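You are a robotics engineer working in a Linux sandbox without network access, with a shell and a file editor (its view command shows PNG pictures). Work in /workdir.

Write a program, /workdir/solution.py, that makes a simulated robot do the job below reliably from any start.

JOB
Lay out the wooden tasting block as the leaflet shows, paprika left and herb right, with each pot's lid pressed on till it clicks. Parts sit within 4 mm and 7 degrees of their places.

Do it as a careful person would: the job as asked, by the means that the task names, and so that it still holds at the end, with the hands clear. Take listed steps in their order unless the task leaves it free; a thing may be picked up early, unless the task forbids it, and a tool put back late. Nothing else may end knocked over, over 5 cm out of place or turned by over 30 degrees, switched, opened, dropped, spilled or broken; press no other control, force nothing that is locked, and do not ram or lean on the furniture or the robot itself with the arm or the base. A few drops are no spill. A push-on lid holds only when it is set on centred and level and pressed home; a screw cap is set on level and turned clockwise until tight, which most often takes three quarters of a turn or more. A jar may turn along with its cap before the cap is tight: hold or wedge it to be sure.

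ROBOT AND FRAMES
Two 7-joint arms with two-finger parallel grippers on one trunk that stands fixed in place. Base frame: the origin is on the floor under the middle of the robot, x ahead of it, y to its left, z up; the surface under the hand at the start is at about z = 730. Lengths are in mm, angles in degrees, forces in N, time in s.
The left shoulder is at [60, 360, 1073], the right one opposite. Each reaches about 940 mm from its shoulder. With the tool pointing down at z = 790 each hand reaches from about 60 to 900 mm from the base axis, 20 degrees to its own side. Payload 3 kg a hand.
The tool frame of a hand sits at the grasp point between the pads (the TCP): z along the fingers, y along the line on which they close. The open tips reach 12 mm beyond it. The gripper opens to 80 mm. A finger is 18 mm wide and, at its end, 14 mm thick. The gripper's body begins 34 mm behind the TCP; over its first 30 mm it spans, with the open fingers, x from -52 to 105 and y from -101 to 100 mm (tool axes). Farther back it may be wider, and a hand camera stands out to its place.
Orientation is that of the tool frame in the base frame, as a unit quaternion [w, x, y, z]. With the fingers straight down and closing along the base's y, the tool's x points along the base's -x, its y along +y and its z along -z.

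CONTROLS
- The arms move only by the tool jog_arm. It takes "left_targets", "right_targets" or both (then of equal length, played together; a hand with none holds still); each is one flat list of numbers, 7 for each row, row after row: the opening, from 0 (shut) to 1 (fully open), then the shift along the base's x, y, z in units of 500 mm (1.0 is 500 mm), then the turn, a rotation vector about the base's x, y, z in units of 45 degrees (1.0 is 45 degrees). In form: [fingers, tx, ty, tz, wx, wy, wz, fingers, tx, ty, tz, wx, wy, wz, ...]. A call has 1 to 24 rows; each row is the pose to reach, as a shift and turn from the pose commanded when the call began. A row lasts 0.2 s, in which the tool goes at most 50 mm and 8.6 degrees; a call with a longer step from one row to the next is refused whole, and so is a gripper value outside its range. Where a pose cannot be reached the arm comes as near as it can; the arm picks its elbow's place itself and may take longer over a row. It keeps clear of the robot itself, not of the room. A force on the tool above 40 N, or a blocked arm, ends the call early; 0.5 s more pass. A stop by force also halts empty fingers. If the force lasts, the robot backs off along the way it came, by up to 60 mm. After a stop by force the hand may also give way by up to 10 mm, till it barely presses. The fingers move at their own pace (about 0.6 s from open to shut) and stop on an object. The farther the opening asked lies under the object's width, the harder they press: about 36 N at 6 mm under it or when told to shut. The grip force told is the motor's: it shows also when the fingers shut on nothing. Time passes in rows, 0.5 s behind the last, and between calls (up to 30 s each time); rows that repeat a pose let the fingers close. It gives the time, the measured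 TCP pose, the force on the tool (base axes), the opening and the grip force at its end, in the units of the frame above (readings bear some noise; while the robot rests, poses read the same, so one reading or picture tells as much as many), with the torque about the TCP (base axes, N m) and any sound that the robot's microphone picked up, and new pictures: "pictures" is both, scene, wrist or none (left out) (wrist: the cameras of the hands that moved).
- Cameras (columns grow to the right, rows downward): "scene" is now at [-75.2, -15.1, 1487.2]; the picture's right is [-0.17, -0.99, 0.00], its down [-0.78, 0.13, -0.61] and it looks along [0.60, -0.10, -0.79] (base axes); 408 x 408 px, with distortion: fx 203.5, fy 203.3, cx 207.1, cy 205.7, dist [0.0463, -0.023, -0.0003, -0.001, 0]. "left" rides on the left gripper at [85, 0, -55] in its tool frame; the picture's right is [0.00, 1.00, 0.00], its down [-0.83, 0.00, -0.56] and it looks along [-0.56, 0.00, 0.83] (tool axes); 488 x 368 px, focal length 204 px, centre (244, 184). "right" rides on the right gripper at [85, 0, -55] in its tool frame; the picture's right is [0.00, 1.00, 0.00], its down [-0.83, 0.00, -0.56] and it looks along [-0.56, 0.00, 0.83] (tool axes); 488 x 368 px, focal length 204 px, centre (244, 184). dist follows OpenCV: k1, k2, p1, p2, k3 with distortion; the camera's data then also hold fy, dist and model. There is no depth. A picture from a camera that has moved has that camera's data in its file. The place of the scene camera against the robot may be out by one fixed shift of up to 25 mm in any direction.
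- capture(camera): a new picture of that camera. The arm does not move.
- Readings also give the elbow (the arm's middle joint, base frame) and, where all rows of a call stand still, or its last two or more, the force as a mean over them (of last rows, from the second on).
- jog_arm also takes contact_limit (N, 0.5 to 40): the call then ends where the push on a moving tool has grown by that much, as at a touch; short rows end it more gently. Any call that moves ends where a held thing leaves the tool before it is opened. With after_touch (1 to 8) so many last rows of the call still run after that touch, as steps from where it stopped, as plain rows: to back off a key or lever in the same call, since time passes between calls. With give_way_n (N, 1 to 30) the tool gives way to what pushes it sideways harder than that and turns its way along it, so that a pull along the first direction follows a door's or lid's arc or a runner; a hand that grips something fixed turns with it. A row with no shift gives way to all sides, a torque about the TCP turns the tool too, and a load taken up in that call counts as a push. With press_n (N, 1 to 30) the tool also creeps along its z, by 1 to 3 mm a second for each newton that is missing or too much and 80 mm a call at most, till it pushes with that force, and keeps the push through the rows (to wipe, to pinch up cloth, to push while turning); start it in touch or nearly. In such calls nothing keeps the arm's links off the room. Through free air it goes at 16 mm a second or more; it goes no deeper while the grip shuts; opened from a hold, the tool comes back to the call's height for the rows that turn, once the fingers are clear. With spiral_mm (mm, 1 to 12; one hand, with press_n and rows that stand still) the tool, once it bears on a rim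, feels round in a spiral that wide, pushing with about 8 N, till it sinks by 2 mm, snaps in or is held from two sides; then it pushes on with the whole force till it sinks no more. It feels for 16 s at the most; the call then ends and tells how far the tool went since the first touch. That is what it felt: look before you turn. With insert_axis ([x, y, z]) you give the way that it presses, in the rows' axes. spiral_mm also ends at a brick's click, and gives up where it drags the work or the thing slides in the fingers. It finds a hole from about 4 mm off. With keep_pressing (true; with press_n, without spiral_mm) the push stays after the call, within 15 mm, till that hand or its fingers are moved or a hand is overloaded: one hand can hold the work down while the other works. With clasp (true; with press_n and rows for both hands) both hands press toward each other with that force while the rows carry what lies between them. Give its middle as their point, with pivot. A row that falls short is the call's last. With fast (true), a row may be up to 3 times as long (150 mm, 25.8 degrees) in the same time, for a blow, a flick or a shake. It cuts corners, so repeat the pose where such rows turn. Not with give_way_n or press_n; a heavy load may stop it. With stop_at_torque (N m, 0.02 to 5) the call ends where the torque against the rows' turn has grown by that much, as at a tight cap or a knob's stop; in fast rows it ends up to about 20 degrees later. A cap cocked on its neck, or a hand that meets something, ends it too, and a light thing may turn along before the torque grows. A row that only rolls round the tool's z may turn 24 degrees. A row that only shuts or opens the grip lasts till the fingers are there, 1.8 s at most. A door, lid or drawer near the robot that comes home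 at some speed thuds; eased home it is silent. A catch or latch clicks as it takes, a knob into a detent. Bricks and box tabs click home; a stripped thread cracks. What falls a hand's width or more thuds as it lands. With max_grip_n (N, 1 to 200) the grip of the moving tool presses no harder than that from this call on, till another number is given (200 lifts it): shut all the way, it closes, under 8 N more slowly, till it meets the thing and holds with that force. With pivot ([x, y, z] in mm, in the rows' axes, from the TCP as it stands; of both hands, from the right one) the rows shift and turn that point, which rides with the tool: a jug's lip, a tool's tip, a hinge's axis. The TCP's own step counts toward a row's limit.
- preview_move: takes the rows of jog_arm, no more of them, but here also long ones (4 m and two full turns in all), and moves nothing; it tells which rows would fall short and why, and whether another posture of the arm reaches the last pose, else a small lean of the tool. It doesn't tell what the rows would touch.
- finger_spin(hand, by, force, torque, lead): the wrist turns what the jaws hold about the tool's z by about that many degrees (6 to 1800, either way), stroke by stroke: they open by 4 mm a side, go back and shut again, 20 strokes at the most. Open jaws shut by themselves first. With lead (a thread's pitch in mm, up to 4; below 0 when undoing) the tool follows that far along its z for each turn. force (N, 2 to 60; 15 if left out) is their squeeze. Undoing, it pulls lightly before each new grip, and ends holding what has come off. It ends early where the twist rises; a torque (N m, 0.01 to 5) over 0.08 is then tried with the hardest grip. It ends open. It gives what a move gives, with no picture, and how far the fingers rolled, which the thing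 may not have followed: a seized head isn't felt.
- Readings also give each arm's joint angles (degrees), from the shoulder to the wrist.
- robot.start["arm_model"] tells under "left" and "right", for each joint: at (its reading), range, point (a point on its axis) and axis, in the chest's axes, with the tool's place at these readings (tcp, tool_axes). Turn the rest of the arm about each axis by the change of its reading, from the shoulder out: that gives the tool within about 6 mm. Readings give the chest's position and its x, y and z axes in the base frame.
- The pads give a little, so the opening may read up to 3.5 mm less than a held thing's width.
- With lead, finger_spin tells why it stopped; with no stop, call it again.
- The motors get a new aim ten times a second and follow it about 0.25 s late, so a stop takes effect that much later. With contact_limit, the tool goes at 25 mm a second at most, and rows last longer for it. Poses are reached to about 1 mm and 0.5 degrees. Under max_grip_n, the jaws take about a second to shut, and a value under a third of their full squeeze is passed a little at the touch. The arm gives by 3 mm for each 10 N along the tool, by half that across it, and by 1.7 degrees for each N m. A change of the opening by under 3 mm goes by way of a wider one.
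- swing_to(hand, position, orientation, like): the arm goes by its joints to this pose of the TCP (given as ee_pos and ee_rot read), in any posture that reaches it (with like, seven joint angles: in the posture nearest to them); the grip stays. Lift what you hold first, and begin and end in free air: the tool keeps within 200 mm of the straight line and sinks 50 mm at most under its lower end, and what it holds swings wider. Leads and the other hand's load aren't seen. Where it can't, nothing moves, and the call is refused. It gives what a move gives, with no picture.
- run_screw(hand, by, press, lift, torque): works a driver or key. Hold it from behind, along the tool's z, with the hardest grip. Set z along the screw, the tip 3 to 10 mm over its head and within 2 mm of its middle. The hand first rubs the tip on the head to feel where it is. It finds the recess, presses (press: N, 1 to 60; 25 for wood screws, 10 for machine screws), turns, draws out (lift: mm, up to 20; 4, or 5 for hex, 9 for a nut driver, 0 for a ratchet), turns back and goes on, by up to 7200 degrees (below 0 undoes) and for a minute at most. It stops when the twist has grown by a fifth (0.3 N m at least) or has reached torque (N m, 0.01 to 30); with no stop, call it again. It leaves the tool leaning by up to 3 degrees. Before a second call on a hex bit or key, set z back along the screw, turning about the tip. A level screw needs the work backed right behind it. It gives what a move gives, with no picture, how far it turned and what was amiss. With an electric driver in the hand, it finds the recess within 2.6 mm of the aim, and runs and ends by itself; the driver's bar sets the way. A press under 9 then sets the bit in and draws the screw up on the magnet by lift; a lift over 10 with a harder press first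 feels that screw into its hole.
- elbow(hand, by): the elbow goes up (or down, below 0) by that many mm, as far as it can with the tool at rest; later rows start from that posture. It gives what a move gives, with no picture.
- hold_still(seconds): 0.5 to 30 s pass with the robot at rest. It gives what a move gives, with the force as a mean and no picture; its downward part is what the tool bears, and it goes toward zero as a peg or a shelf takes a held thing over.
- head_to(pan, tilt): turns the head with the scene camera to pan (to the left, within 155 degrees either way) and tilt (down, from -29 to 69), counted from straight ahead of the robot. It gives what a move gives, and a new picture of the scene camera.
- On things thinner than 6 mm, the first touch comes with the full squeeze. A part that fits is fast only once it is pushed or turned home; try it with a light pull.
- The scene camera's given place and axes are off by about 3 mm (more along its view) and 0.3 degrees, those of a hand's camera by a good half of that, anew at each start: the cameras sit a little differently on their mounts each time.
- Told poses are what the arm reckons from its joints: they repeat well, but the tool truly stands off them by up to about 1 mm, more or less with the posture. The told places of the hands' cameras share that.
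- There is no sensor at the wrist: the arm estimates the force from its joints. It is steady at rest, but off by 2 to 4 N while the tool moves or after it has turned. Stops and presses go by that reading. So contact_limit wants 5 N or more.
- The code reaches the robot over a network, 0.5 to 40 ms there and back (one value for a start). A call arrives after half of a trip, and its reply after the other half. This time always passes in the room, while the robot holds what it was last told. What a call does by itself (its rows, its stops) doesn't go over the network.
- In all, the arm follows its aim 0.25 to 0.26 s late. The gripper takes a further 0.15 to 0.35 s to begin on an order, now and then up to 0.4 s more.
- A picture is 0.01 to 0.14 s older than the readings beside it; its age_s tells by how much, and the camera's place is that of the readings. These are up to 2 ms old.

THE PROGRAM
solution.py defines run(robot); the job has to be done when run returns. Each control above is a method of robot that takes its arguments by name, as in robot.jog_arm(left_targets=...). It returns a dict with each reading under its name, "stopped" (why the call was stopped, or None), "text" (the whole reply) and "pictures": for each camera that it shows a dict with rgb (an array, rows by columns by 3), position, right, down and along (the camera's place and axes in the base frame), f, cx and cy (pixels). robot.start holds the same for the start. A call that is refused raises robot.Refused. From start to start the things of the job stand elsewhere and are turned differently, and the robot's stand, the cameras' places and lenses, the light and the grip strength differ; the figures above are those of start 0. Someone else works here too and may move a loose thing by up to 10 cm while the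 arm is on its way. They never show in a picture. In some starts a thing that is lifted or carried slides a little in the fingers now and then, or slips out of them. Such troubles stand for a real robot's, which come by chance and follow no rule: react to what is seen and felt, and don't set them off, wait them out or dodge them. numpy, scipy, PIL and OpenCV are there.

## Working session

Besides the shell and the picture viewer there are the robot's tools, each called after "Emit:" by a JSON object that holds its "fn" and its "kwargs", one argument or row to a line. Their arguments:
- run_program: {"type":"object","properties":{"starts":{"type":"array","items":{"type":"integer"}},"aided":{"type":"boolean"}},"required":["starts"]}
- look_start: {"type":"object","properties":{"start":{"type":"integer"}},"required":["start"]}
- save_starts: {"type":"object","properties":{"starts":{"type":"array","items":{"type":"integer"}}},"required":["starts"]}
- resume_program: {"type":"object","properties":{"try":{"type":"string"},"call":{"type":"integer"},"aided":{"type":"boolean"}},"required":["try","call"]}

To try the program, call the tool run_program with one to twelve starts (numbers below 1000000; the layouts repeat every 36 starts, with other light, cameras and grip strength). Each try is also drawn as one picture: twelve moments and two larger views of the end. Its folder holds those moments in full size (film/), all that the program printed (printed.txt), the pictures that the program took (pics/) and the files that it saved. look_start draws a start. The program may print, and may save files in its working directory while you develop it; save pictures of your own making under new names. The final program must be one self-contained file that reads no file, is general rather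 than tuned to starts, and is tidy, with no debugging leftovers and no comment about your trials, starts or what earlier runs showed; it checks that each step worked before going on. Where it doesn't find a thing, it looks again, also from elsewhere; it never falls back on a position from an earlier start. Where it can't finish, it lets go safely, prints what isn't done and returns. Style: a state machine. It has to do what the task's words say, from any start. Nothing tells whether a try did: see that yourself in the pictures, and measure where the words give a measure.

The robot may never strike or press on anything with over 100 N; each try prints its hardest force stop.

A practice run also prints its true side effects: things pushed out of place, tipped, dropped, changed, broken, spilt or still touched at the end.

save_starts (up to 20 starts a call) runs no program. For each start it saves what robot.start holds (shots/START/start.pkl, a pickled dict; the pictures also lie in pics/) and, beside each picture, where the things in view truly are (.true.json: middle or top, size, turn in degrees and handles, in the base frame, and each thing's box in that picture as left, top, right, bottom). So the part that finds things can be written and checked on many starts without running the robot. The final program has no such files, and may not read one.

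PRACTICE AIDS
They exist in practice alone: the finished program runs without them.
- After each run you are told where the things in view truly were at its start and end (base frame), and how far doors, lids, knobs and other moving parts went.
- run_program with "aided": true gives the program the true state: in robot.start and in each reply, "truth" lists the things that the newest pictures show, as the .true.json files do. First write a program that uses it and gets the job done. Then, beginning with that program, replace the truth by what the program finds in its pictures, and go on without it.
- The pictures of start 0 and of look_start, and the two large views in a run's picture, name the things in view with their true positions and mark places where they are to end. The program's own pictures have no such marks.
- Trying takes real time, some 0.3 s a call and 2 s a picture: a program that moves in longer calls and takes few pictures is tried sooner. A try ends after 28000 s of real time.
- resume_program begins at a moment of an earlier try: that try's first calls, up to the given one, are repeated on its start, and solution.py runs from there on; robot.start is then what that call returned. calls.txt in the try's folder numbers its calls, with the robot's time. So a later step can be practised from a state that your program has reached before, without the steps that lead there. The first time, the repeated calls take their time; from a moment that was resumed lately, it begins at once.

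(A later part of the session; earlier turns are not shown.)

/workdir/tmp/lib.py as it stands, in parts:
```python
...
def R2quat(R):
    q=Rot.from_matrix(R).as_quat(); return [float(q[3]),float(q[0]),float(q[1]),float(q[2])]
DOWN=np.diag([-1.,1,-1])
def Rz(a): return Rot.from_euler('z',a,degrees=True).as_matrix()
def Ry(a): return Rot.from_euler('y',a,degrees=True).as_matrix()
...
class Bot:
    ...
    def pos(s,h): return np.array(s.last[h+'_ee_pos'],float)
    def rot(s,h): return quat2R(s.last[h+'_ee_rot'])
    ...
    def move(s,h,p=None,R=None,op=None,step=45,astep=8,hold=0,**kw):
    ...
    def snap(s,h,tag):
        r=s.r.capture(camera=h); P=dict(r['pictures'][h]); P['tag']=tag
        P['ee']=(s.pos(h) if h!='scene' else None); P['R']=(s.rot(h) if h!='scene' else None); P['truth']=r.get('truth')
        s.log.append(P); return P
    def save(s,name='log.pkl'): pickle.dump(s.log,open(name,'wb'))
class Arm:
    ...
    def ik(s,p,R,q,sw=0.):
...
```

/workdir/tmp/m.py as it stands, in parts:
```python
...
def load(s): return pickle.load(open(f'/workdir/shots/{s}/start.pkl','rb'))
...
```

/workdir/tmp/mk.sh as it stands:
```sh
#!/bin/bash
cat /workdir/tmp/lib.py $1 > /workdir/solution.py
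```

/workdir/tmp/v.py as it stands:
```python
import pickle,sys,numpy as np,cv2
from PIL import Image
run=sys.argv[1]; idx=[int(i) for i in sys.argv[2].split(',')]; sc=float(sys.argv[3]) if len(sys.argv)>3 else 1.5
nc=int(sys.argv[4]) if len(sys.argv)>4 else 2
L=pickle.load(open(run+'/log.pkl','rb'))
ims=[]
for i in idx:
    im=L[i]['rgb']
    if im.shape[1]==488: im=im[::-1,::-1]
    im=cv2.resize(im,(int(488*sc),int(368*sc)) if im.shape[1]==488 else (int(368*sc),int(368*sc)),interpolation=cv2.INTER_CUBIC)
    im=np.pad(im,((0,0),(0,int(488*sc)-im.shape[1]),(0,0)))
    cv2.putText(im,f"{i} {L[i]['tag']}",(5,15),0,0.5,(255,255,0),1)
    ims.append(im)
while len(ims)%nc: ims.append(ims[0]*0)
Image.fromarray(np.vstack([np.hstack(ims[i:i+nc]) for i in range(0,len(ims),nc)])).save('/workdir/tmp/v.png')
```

View /workdir/tmp/w.png

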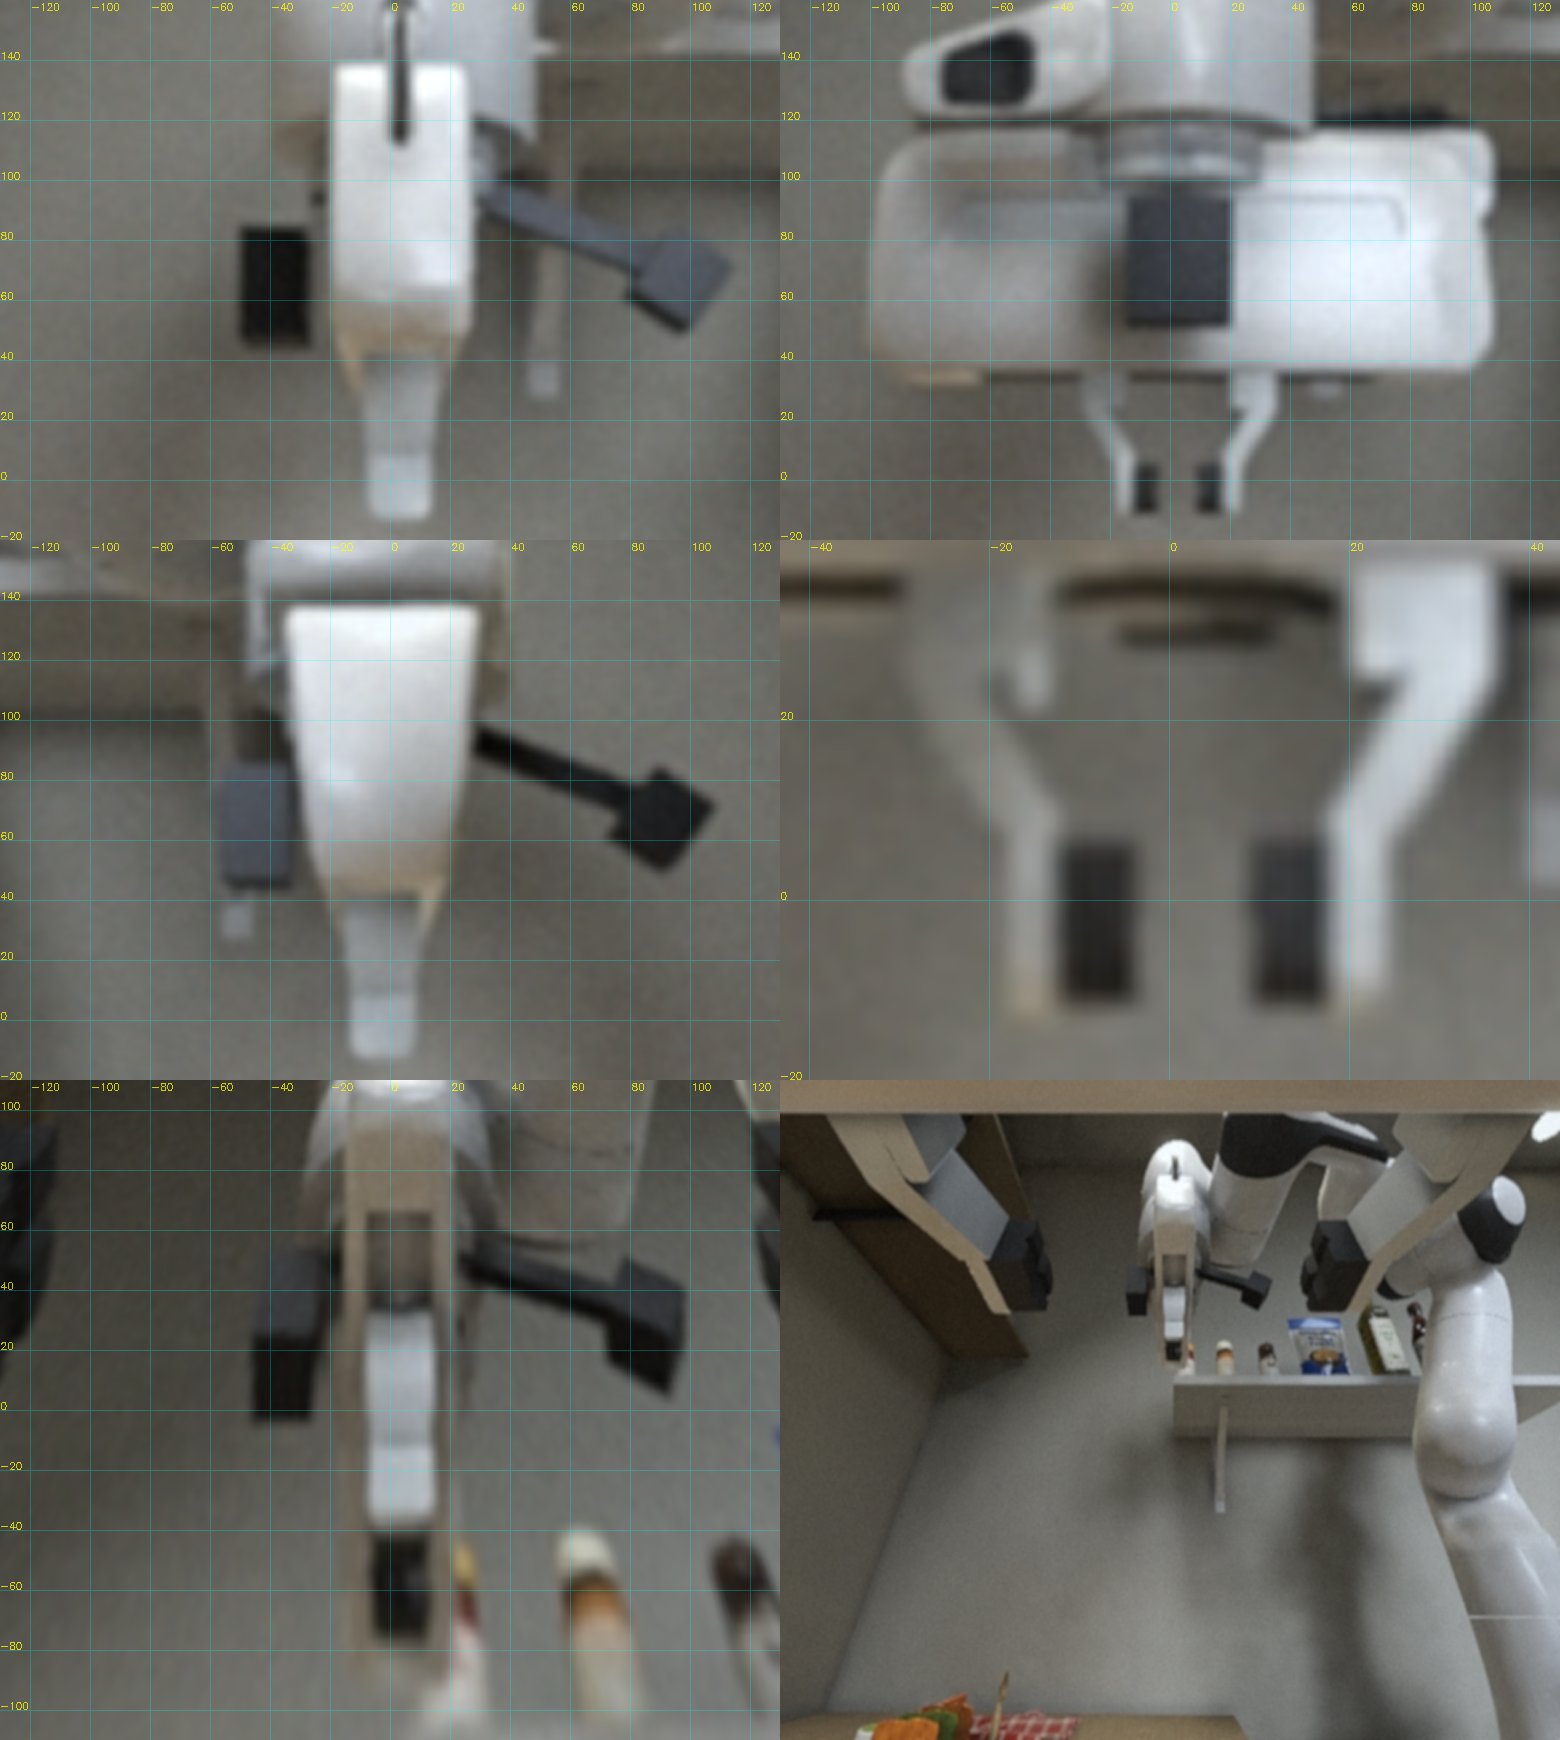

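View /workdir/tmp/v.png

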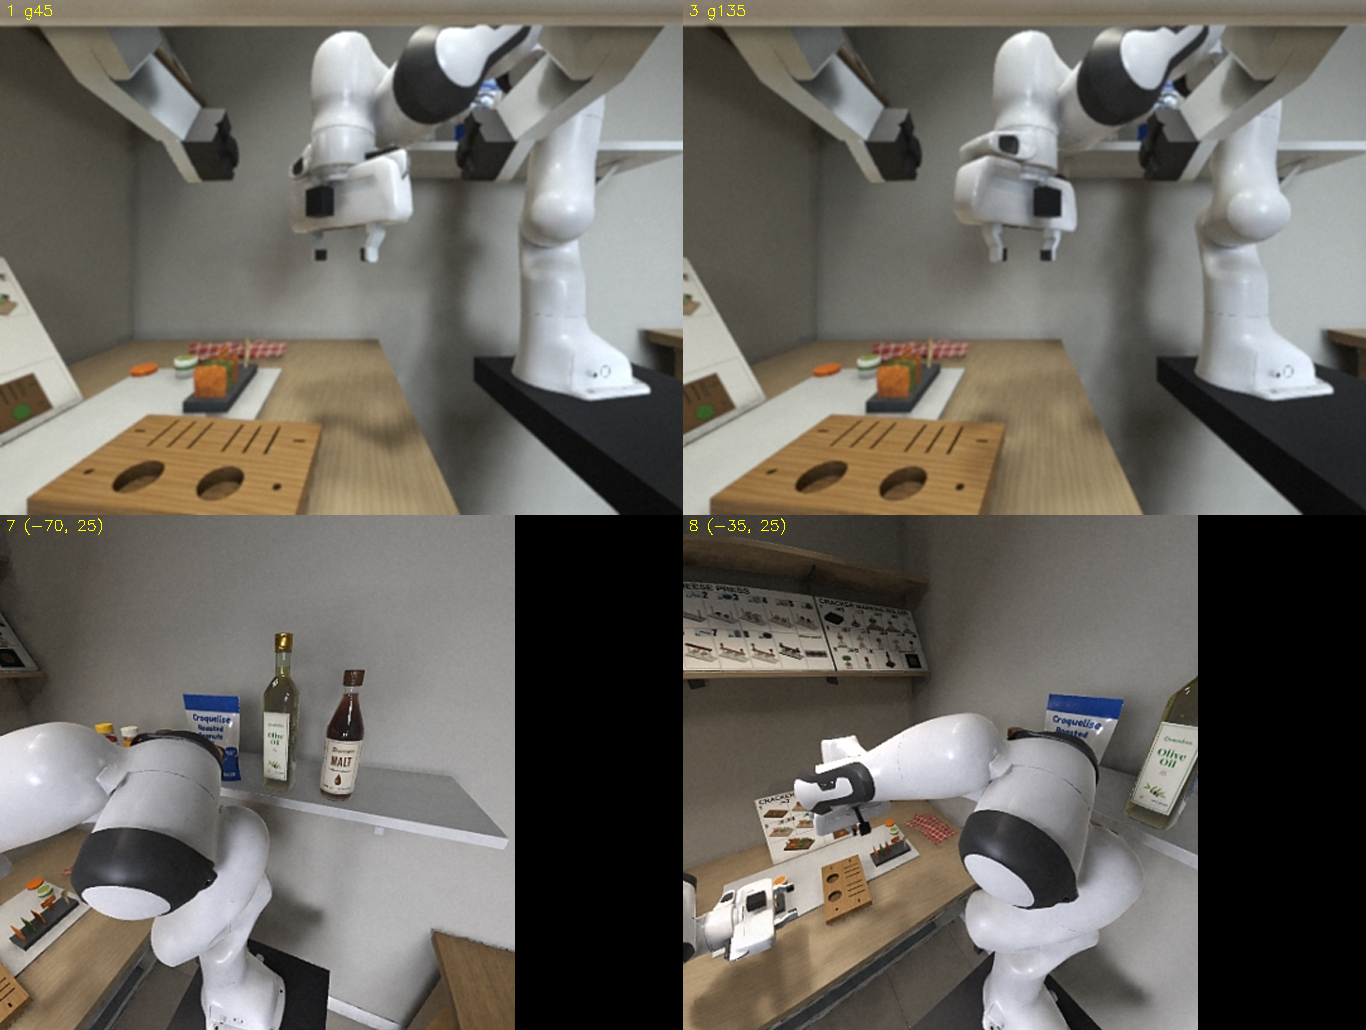

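```bash
cd /workdir; cat > tmp/e4.py <<'E'
def run(robot):
    b=Bot(robot)
    arms={h:Arm(robot.start['arm_model'][h],np.array(robot.start['chest position'])) for h in('left','right')}
    def swing(h,p,R,sw,seed=None):
        q=arms[h].ik(np.array(p,float),R,np.radians(b.last[h+'_joint angles'] if seed is None else seed),sw)
        b.last=robot.swing_to(hand=h,position=[float(x) for x in p],orientation=R2quat(R),like=[float(x) for x in np.degrees(q)])
        print('swing',np.round(np.degrees(q)),b.last[h+'_joint angles'],b.last['time_s'])
    def short(r,h): 
        return ' | '.join(l for l in r['text'].split('\n') if not any(k in l for k in('chest','head','joint','elbow','_rot',('right' if h=='left' else 'left')+'_')))
    def tr(P,name):
        return [(t['centre'],t['yaw'],t['tilt']) for t in P['truth'] if t['name']==name]
    B=np.array([705,-110.,764])
    def blk(x,y,z): return B+[y,-x,z]
    b.move('left',[550,400,1000])
    swing('right',[680,-110,880],DOWN,20,[50,30,-50,110,-20,50,0])
    for yaw in (0,70,140,-70):
        b.move('right',[680,-110,880],Rz(yaw)@DOWN,hold=1); b.snap('right','cal')
    b.move('right',[680,-110,900],Ry(25)@DOWN,hold=1); b.snap('right','cal')
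    b.move('right',[680,-110,950],DOWN)
    b.move('right',[560,-300,950],DOWN)
    # observer pose
    Ro=Rz(90)@Ry(-56)@DOWN
    b.move('right',[560,-20,1010],Ro,hold=1); print(short(b.last,'right'))
    cam=b.pos('right')+Ro@[85,0,-55]; print('cam',cam)
    def show(tag,yaws,dz,dist=150):
        for yaw in yaws:
            p=cam+[0,dist+60,dz]
            b.move('left',p,Rz(yaw)@DOWN,hold=1)
            P=b.snap('right',tag); P['oee']=b.pos('left'); P['oR']=b.rot('left')
            print(tag,b.pos('left'),b.last['left_opening'],[(t['name'],t['centre'],t['yaw'],t['tilt']) for t in P['truth'] if t['centre'][2]>850])
    def pick(p,yaw,op,tag,force=200):
        R=Rz(yaw)@DOWN; p=np.array(p,float)
        b.move('left',[p[0],p[1],900],R,op=op,hold=1)
        b.move('left',p+[0,0,35],R,hold=1); b.snap('left',tag+' pre')
        b.move('left',p,R,hold=1,contact_limit=8); b.snap('left',tag+' at')
        r=b.move('left',op=0,max_grip_n=force); print(tag,'grip',short(r,'left')); b.snap('left',tag+' grip')
        r=b.move('left',p+[0,0,25],R,step=10); print(tag,'lift',short(r,'left'))
        b.move('left',[p[0],p[1],900],R,hold=1); b.snap('left',tag+' up')
    def place(p,yaw,op,tag,depth,force=10):
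        R=Rz(yaw)@DOWN; p=np.array(p,float)
        b.move('left',[p[0],p[1],900],R,hold=1)
        b.move('left',p+[0,0,4],R,hold=1); b.snap('left',tag+' hover')
        r=b.move('left',p-[0,0,depth],R,step=3,contact_limit=6); print(tag,'ins',p[2]-b.pos('left')[2],short(r,'left'))
        if p[2]-b.pos('left')[2]<5:
            b.snap('left',tag+' touch')
            r=b.move('left',hold=1,press_n=force,spiral_mm=4); print(tag,'spiral',p[2]-b.pos('left')[2],short(r,'left'))
        b.snap('left',tag+' in')
        r=b.move('left',op=op); print(short(r,'left'))
        b.move('left',b.pos('left')+[0,0,40],hold=1); P=b.snap('left',tag+' done'); print([(t['name'],t['centre'],t['yaw'],t['tilt']) for t in P['truth']])
        b.move('left',[p[0],p[1],900])
    def away(): b.move('right',[500,-400,1010],Ro)
    def back(): b.move('right',[560,-20,1010],Ro,hold=1)
    pick([675,179,806],0,16,'cracker'); show('cracker',[90,0],30); away(); place(blk(-74,35,62),0,14,'cracker',28); b.move('left',[650,200,930]); back()
    pick([693,106,803],90,16,'sign'); show('sign',[0,90],30); away(); place(blk(-108,35,59),90,14,'sign',28); b.move('left',[650,200,930]); back()
    pick([657,73,808],90,24,'spoon'); show('spoon',[0,90],30); away(); place(blk(-104,-38,64),90,24,'spoon',28); b.move('left',[650,200,930]); back()
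    pick([779,199,754],0,70,'lid'); show('lid',[0],0); show('lid',[0],80)
    b.save()
E
tmp/mk.sh tmp/e4.py
```

```text
(no output)
```

Emit:
{"fn": "run_program", "kwargs": {
  "starts": [2],
  "aided": true
}}

```text
start 2: the program ran to its end; ended at 120 s after 107 calls; force stops 0; side effects: herb lid is still touched; picture: runs/007_start2/film.png
truly, at the start (base frame, mm): tasting block middle [705.0, -110.0, 752.0], turned -90.0 degrees; paprika cracker middle [675.0, -293.0, 777.0], turned -90.0 degrees; paprika cracker middle [675.0, 179.0, 777.0], turned -90.0 degrees; paprika cracker middle [675.0, -349.0, 777.0], turned -90.0 degrees; paprika dip pot middle [861.0, 53.0, 759.0], turned 28.0 degrees; tasting spoon middle [657.0, 73.0, 785.0], turned -90.0 degrees; paprika sign middle [693.0, -394.0, 776.0], turned -90.0 degrees; herb cracker middle [675.0, 207.0, 777.0], turned -90.0 degrees; herb cracker middle [675.0, -321.0, 777.0], turned -90.0 degrees; herb cracker middle [675.0, 151.0, 777.0], turned -90.0 degrees; herb dip pot middle [798.0, -292.0, 759.0], turned 47.0 degrees; tasting spoon middle [657.0, -427.0, 785.0], turned -90.0 degrees; herb sign middle [693.0, 106.0, 776.0], turned -90.0 degrees; orange pot lid middle [868.0, -347.0, 746.0], turned 90.0 degrees; green pot lid middle [779.0, 199.0, 746.0], turned 50.0 degrees; slotted holder middle [675.0, 140.0, 750.0], turned -90.0 degrees
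truly, at the end (base frame, mm): tasting block middle [705.0, -110.0, 752.0], turned -90.0 degrees; paprika cracker middle [675.0, -293.0, 777.0], turned -90.0 degrees; paprika cracker middle [740.0, -36.0, 779.0], turned -90.0 degrees; paprika cracker middle [675.0, -349.0, 777.0], turned -90.0 degrees; paprika dip pot middle [861.0, 53.0, 759.0], turned 28.0 degrees; tasting spoon middle [666.0, -6.0, 787.0], turned -90.0 degrees; paprika sign middle [693.0, -394.0, 776.0], turned -90.0 degrees; herb cracker middle [675.0, 207.0, 777.0], turned -90.0 degrees; herb cracker middle [675.0, -321.0, 777.0], turned -90.0 degrees; herb cracker middle [675.0, 151.0, 777.0], turned -90.0 degrees; herb dip pot middle [798.0, -292.0, 759.0], turned 47.0 degrees; herb sign middle [740.0, -2.0, 778.0], turned -90.0 degrees; orange pot lid middle [868.0, -347.0, 746.0], turned 90.0 degrees; green pot lid middle [573.0, 88.0, 1021.0], turned 50.0 degrees; slotted holder middle [675.0, 140.0, 750.0], turned -90.0 degrees; slotted holder middle [675.0, -360.0, 750.0], turned -90.0 degrees
, up to 22 N | hardest press of base, trunk or arm so far: 40 N | stops so far: 6 | stopped in row 10 (left hand): the force on the tool changed by as much as was asked; the commanded pose now lies on the row's line, as far along as the tool got
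time_s: 102.3 | left_ee_pos: [666.7, -6.5, 809.7] | left_wrist_force: [-0.2, 0.1, -0.8] | left_mean force: [0.43, 0.25, -0.74] | left_wrist_torque: [0.05, -0.01, 0.06] | left_opening: 23.8 | left_grip_force: 0.0 | the right forearm leant on something, up to 21 N | hardest press of base, trunk or arm so far: 40 N | stops so far: 6
[('tasting block', [705.0, -110.0, 752.0], -90.0, 0), ('paprika cracker', [675.0, -293.0, 777.0], -90.0, 0), ('paprika cracker', [740.0, -36.0, 779.0], -90.0, 0), ('paprika cracker', [675.0, -349.0, 777.0], -90.0, 0), ('paprika dip pot', [861.0, 53.0, 759.0], 28.0, 0), ('tasting spoon', [666.0, -6.0, 787.0], -90.0, 0), ('paprika sign', [693.0, -394.0, 776.0], -90.0, 0), ('herb cracker', [675.0, 207.0, 777.0], -90.0, 0), ('herb cracker', [675.0, -321.0, 777.0], -90.0, 0), ('herb cracker', [675.0, 151.0, 777.0], -90.0, 0), ('herb dip pot', [798.0, -292.0, 759.0], 47.0, 0), ('herb sign', [740.0, -2.0, 778.0], -90.0, 0), ('green pot lid', [779.0, 199.0, 746.0], 50.0, 0), ('white prep board', [750.0, -110.0, 735.0], -90.0, 0), ('slotted holder', [675.0, 140.0, 750.0], -90.0, 0), ('slotted holder', [675.0, -360.0, 750.0], -90.0, 0)]
STOP stopped in row 2 (right hand): the arm was blocked; the commanded pose is now the measured one
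STOP stopped in row 2 (left hand): the force on the tool changed by as much as was asked; the commanded pose now lies on the row's line, as far along as the tool got
lid grip time_s: 114.9 | left_ee_pos: [779.5, 198.5, 761.1] | left_wrist_force: [-1.0, -1.0, -0.9] | left_mean force: [-0.92, -0.39, -0.23] | left_wrist_torque: [0.12, -0.16, -0.02] | left_opening: 48.2 | left_grip_force: 44.8 | the right forearm leant on something, up to 20 N | hardest press of base, trunk or arm so far: 40 N | stops so far: 7
lid lift time_s: 115.8 | left_ee_pos: [778.8, 199.1, 779.3] | left_wrist_force: [-0.6, -0.7, -0.6] | left_wrist_torque: [0.11, -0.15, -0.18] | left_opening: 48.2 | left_grip_force: 44.7 | the right forearm leant on something, up to 20 N | hardest press of base, trunk or arm so far: 40 N | stops so far: 7
lid [573.7  87.5 954.6] 48.2 [('green pot lid', [573.0, 88.0, 940.0], 50.0, 0)]
lid [ 574.1   87.9 1035.8] 48.2 [('green pot lid', [573.0, 88.0, 1021.0], 50.0, 0)]
```

```bash
cd /workdir; sed -e 's/left_//g' -e 's/wrist_//g' -e 's/; the commanded pose.*//' runs/007_start2/printed.txt | grep -v "^\[(" | cut -c1-330
```

```text
swing [ 50.  39. -33.  98.  26.  50.   6.] [50.2, 39.0, -32.6, 98.4, 26.2, 50.4, 6.4] 4.2
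STOP stopped in row 22 (right hand): the arm was blocked (upper arm on something outside)
time_s: 22.3 | right_ee_pos: [573.6, -29.2, 995.1] | right_force: [3.5, -0.9, 4.4] | right_torque: [-0.14, -0.03, -0.32] | right_opening: 80.1 | right_grip_force: 0.1 | the right upper arm leant on something, up to 44 N | hardest press of base, trunk or arm so far: 40 N | stops so far: 1 | stopped in row 22 (right hand): the arm
cam [ 573.6        -122.32846329  955.38741602]
cracker grip time_s: 28.8 | ee_pos: [675.1, 179.7, 805.6] | force: [1.0, 0.3, 0.0] | mean force: [1.05, 0.31, 0.2] | torque: [0.04, 0.22, -0.01] | opening: 2.2 | grip_force: 45.1 | hardest press of base, trunk or arm so far: 40 N | stops so far: 1
cracker lift time_s: 29.9 | ee_pos: [675.2, 179.2, 831.3] | force: [0.1, 0.1, -0.6] | torque: [-0.07, 0.03, -0.03] | opening: 2.2 | grip_force: 45.0 | hardest press of base, trunk or arm so far: 40 N | stops so far: 1
cracker [574.   87.6 986. ] 2.2 [('paprika cracker', [574.0, 87.0, 958.0], 0.0, 0)]
cracker [573.2  87.3 985.1] 2.2 [('paprika cracker', [573.0, 87.0, 957.0], -89.0, 0)]
STOP stopped in row 9 (right hand): the arm was blocked
STOP stopped in row 10 (left hand): the force on the tool changed by as much as was asked
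cracker ins 18.200000000000045 time_s: 45.0 | ee_pos: [739.6, -36.3, 807.8] | force: [1.4, -0.3, -0.4] | torque: [-0.01, -0.03, 0.12] | opening: 2.2 | grip_force: 45.0 | the right forearm leant on something, up to 28 N | hardest press of base, trunk or arm so far: 40 N | stops so far: 2 | stopped in row 10 (left hand): the force
time_s: 46.1 | ee_pos: [739.5, -35.8, 808.0] | force: [1.1, -0.6, -0.6] | mean force: [1.17, -0.47, -0.53] | torque: [0.02, -0.1, 0.08] | opening: 14.3 | grip_force: 0.0 | the right forearm leant on something, up to 28 N | hardest press of base, trunk or arm so far: 40 N | stops so far: 2
STOP stopped in row 2 (right hand): the arm was blocked
sign grip time_s: 58.9 | ee_pos: [693.0, 106.1, 802.4] | force: [-0.2, -0.9, 0.3] | mean force: [-0.38, -0.61, 0.29] | torque: [-0.03, -0.01, 0.02] | opening: 3.4 | grip_force: 44.7 | the right forearm leant on something, up to 17 N | hardest press of base, trunk or arm so far: 40 N | stops so far: 3
sign lift time_s: 60.0 | ee_pos: [692.8, 106.3, 827.9] | force: [0.1, 0.0, -1.3] | torque: [-0.15, -0.17, -0.04] | opening: 3.1 | grip_force: 44.8 | the right forearm leant on something, up to 19 N | hardest press of base, trunk or arm so far: 40 N | stops so far: 3
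sign [573.4  88.  985.1] 3.1 [('herb sign', [574.0, 88.0, 959.0], -180.0, 0)]
sign [573.6  87.9 986.2] 3.1 [('herb sign', [574.0, 88.0, 960.0], -91.0, 1)]
STOP stopped in row 2 (right hand): the arm was blocked (forearm on something outside)
STOP stopped in row 10 (left hand): the force on the tool changed by as much as was asked
sign ins 18.399999999999977 time_s: 73.7 | ee_pos: [739.5, -1.1, 804.6] | force: [-0.1, -1.2, 1.7] | torque: [0.08, 0.19, 0.08] | opening: 3.1 | grip_force: 44.7 | the right forearm leant on something, up to 21 N | hardest press of base, trunk or arm so far: 40 N | stops so far: 4 | stopped in row 10 (left hand): the force on th
time_s: 75.1 | ee_pos: [740.4, -2.0, 804.6] | force: [1.1, -1.0, 0.8] | mean force: [0.67, -0.85, 1.11] | torque: [0.08, 0.2, 0.16] | opening: 14.3 | grip_force: 0.1 | the right forearm leant on something, up to 21 N | hardest press of base, trunk or arm so far: 40 N | stops so far: 4
STOP stopped in row 2 (right hand): the arm was blocked
spoon grip time_s: 85.7 | ee_pos: [657.0, 73.0, 808.0] | force: [-1.2, -0.6, -0.1] | mean force: [-0.74, -0.46, 0.2] | torque: [0.17, -0.11, 0.08] | opening: 4.8 | grip_force: 45.2 | the right forearm leant on something, up to 20 N | hardest press of base, trunk or arm so far: 40 N | stops so far: 5
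spoon lift time_s: 86.8 | ee_pos: [657.0, 73.4, 832.5] | force: [0.1, 0.0, -0.1] | torque: [-0.21, -0.03, -0.1] | opening: 4.8 | grip_force: 45.1 | the right forearm leant on something, up to 22 N | hardest press of base, trunk or arm so far: 40 N | stops so far: 5
spoon [573.4  88.  984.7] 4.8 [('tasting spoon', [574.0, 88.0, 962.0], -180.0, 1)]
spoon [574.   87.2 985.4] 4.8 [('tasting spoon', [574.0, 87.0, 963.0], -91.0, 1)]
STOP stopped in row 2 (right hand): the arm was blocked (forearm on something outside)
STOP stopped in row 10 (left hand): the force on the tool changed by as much as was asked
spoon ins 18.200000000000045 time_s: 101.1 | ee_pos: [666.9, -6.0, 809.8] | force: [1.0, -0.3, -0.9] | torque: [-0.08, 0.05, -0.09] | opening: 4.8 | grip_force: 45.5 | the right forearm leant on something, up to 22 N | hardest press of base, trunk or arm so far: 40 N | stops so far: 6 | stopped in row 10 (left hand): the force o
time_s: 102.3 | ee_pos: [666.7, -6.5, 809.7] | force: [-0.2, 0.1, -0.8] | mean force: [0.43, 0.25, -0.74] | torque: [0.05, -0.01, 0.06] | opening: 23.8 | grip_force: 0.0 | the right forearm leant on something, up to 21 N | hardest press of base, trunk or arm so far: 40 N | stops so far: 6
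STOP stopped in row 2 (right hand): the arm was blocked
STOP stopped in row 2 (left hand): the force on the tool changed by as much as was asked
lid grip time_s: 114.9 | ee_pos: [779.5, 198.5, 761.1] | force: [-1.0, -1.0, -0.9] | mean force: [-0.92, -0.39, -0.23] | torque: [0.12, -0.16, -0.02] | opening: 48.2 | grip_force: 44.8 | the right forearm leant on something, up to 20 N | hardest press of base, trunk or arm so far: 40 N | stops so far: 7
lid lift time_s: 115.8 | ee_pos: [778.8, 199.1, 779.3] | force: [-0.6, -0.7, -0.6] | torque: [0.11, -0.15, -0.18] | opening: 48.2 | grip_force: 44.7 | the right forearm leant on something, up to 20 N | hardest press of base, trunk or arm so far: 40 N | stops so far: 7
lid [573.7  87.5 954.6] 48.2 [('green pot lid', [573.0, 88.0, 940.0], 50.0, 0)]
lid [ 574.1   87.9 1035.8] 48.2 [('green pot lid', [573.0, 88.0, 1021.0], 50.0, 0)]
```

View /workdir/runs/007_start2/film.png

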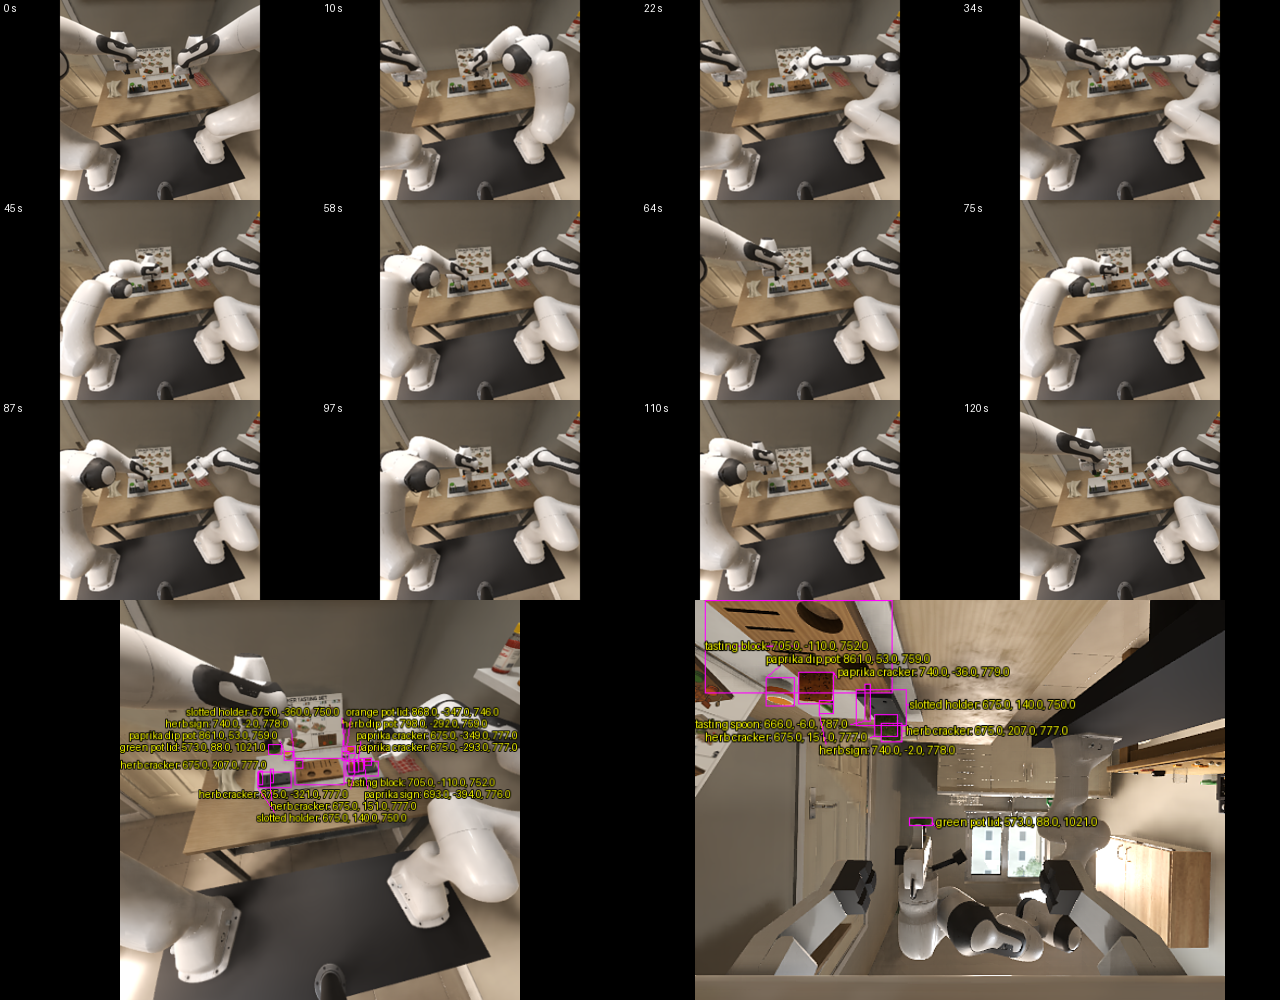

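```bash
cd /workdir; python3 - <<'E'
import pickle
L=pickle.load(open('runs/007_start2/log.pkl','rb'))
print([(i,P['tag']) for i,P in enumerate(L)])
E
python3 tmp/v.py runs/007_start2 5,7,11,14,16,20,23,25,29,32,34,35 1.1 3
```

```text
[(0, 'cal'), (1, 'cal'), (2, 'cal'), (3, 'cal'), (4, 'cal'), (5, 'cracker pre'), (6, 'cracker at'), (7, 'cracker grip'), (8, 'cracker up'), (9, 'cracker'), (10, 'cracker'), (11, 'cracker hover'), (12, 'cracker in'), (13, 'cracker done'), (14, 'sign pre'), (15, 'sign at'), (16, 'sign grip'), (17, 'sign up'), (18, 'sign'), (19, 'sign'), (20, 'sign hover'), (21, 'sign in'), (22, 'sign done'), (23, 'spoon pre'), (24, 'spoon at'), (25, 'spoon grip'), (26, 'spoon up'), (27, 'spoon'), (28, 'spoon'), (29, 'spoon hover'), (30, 'spoon in'), (31, 'spoon done'), (32, 'lid pre'), (33, 'lid at'), (34, 'lid grip'), (35, 'lid up'), (36, 'lid'), (37, 'lid')]
```

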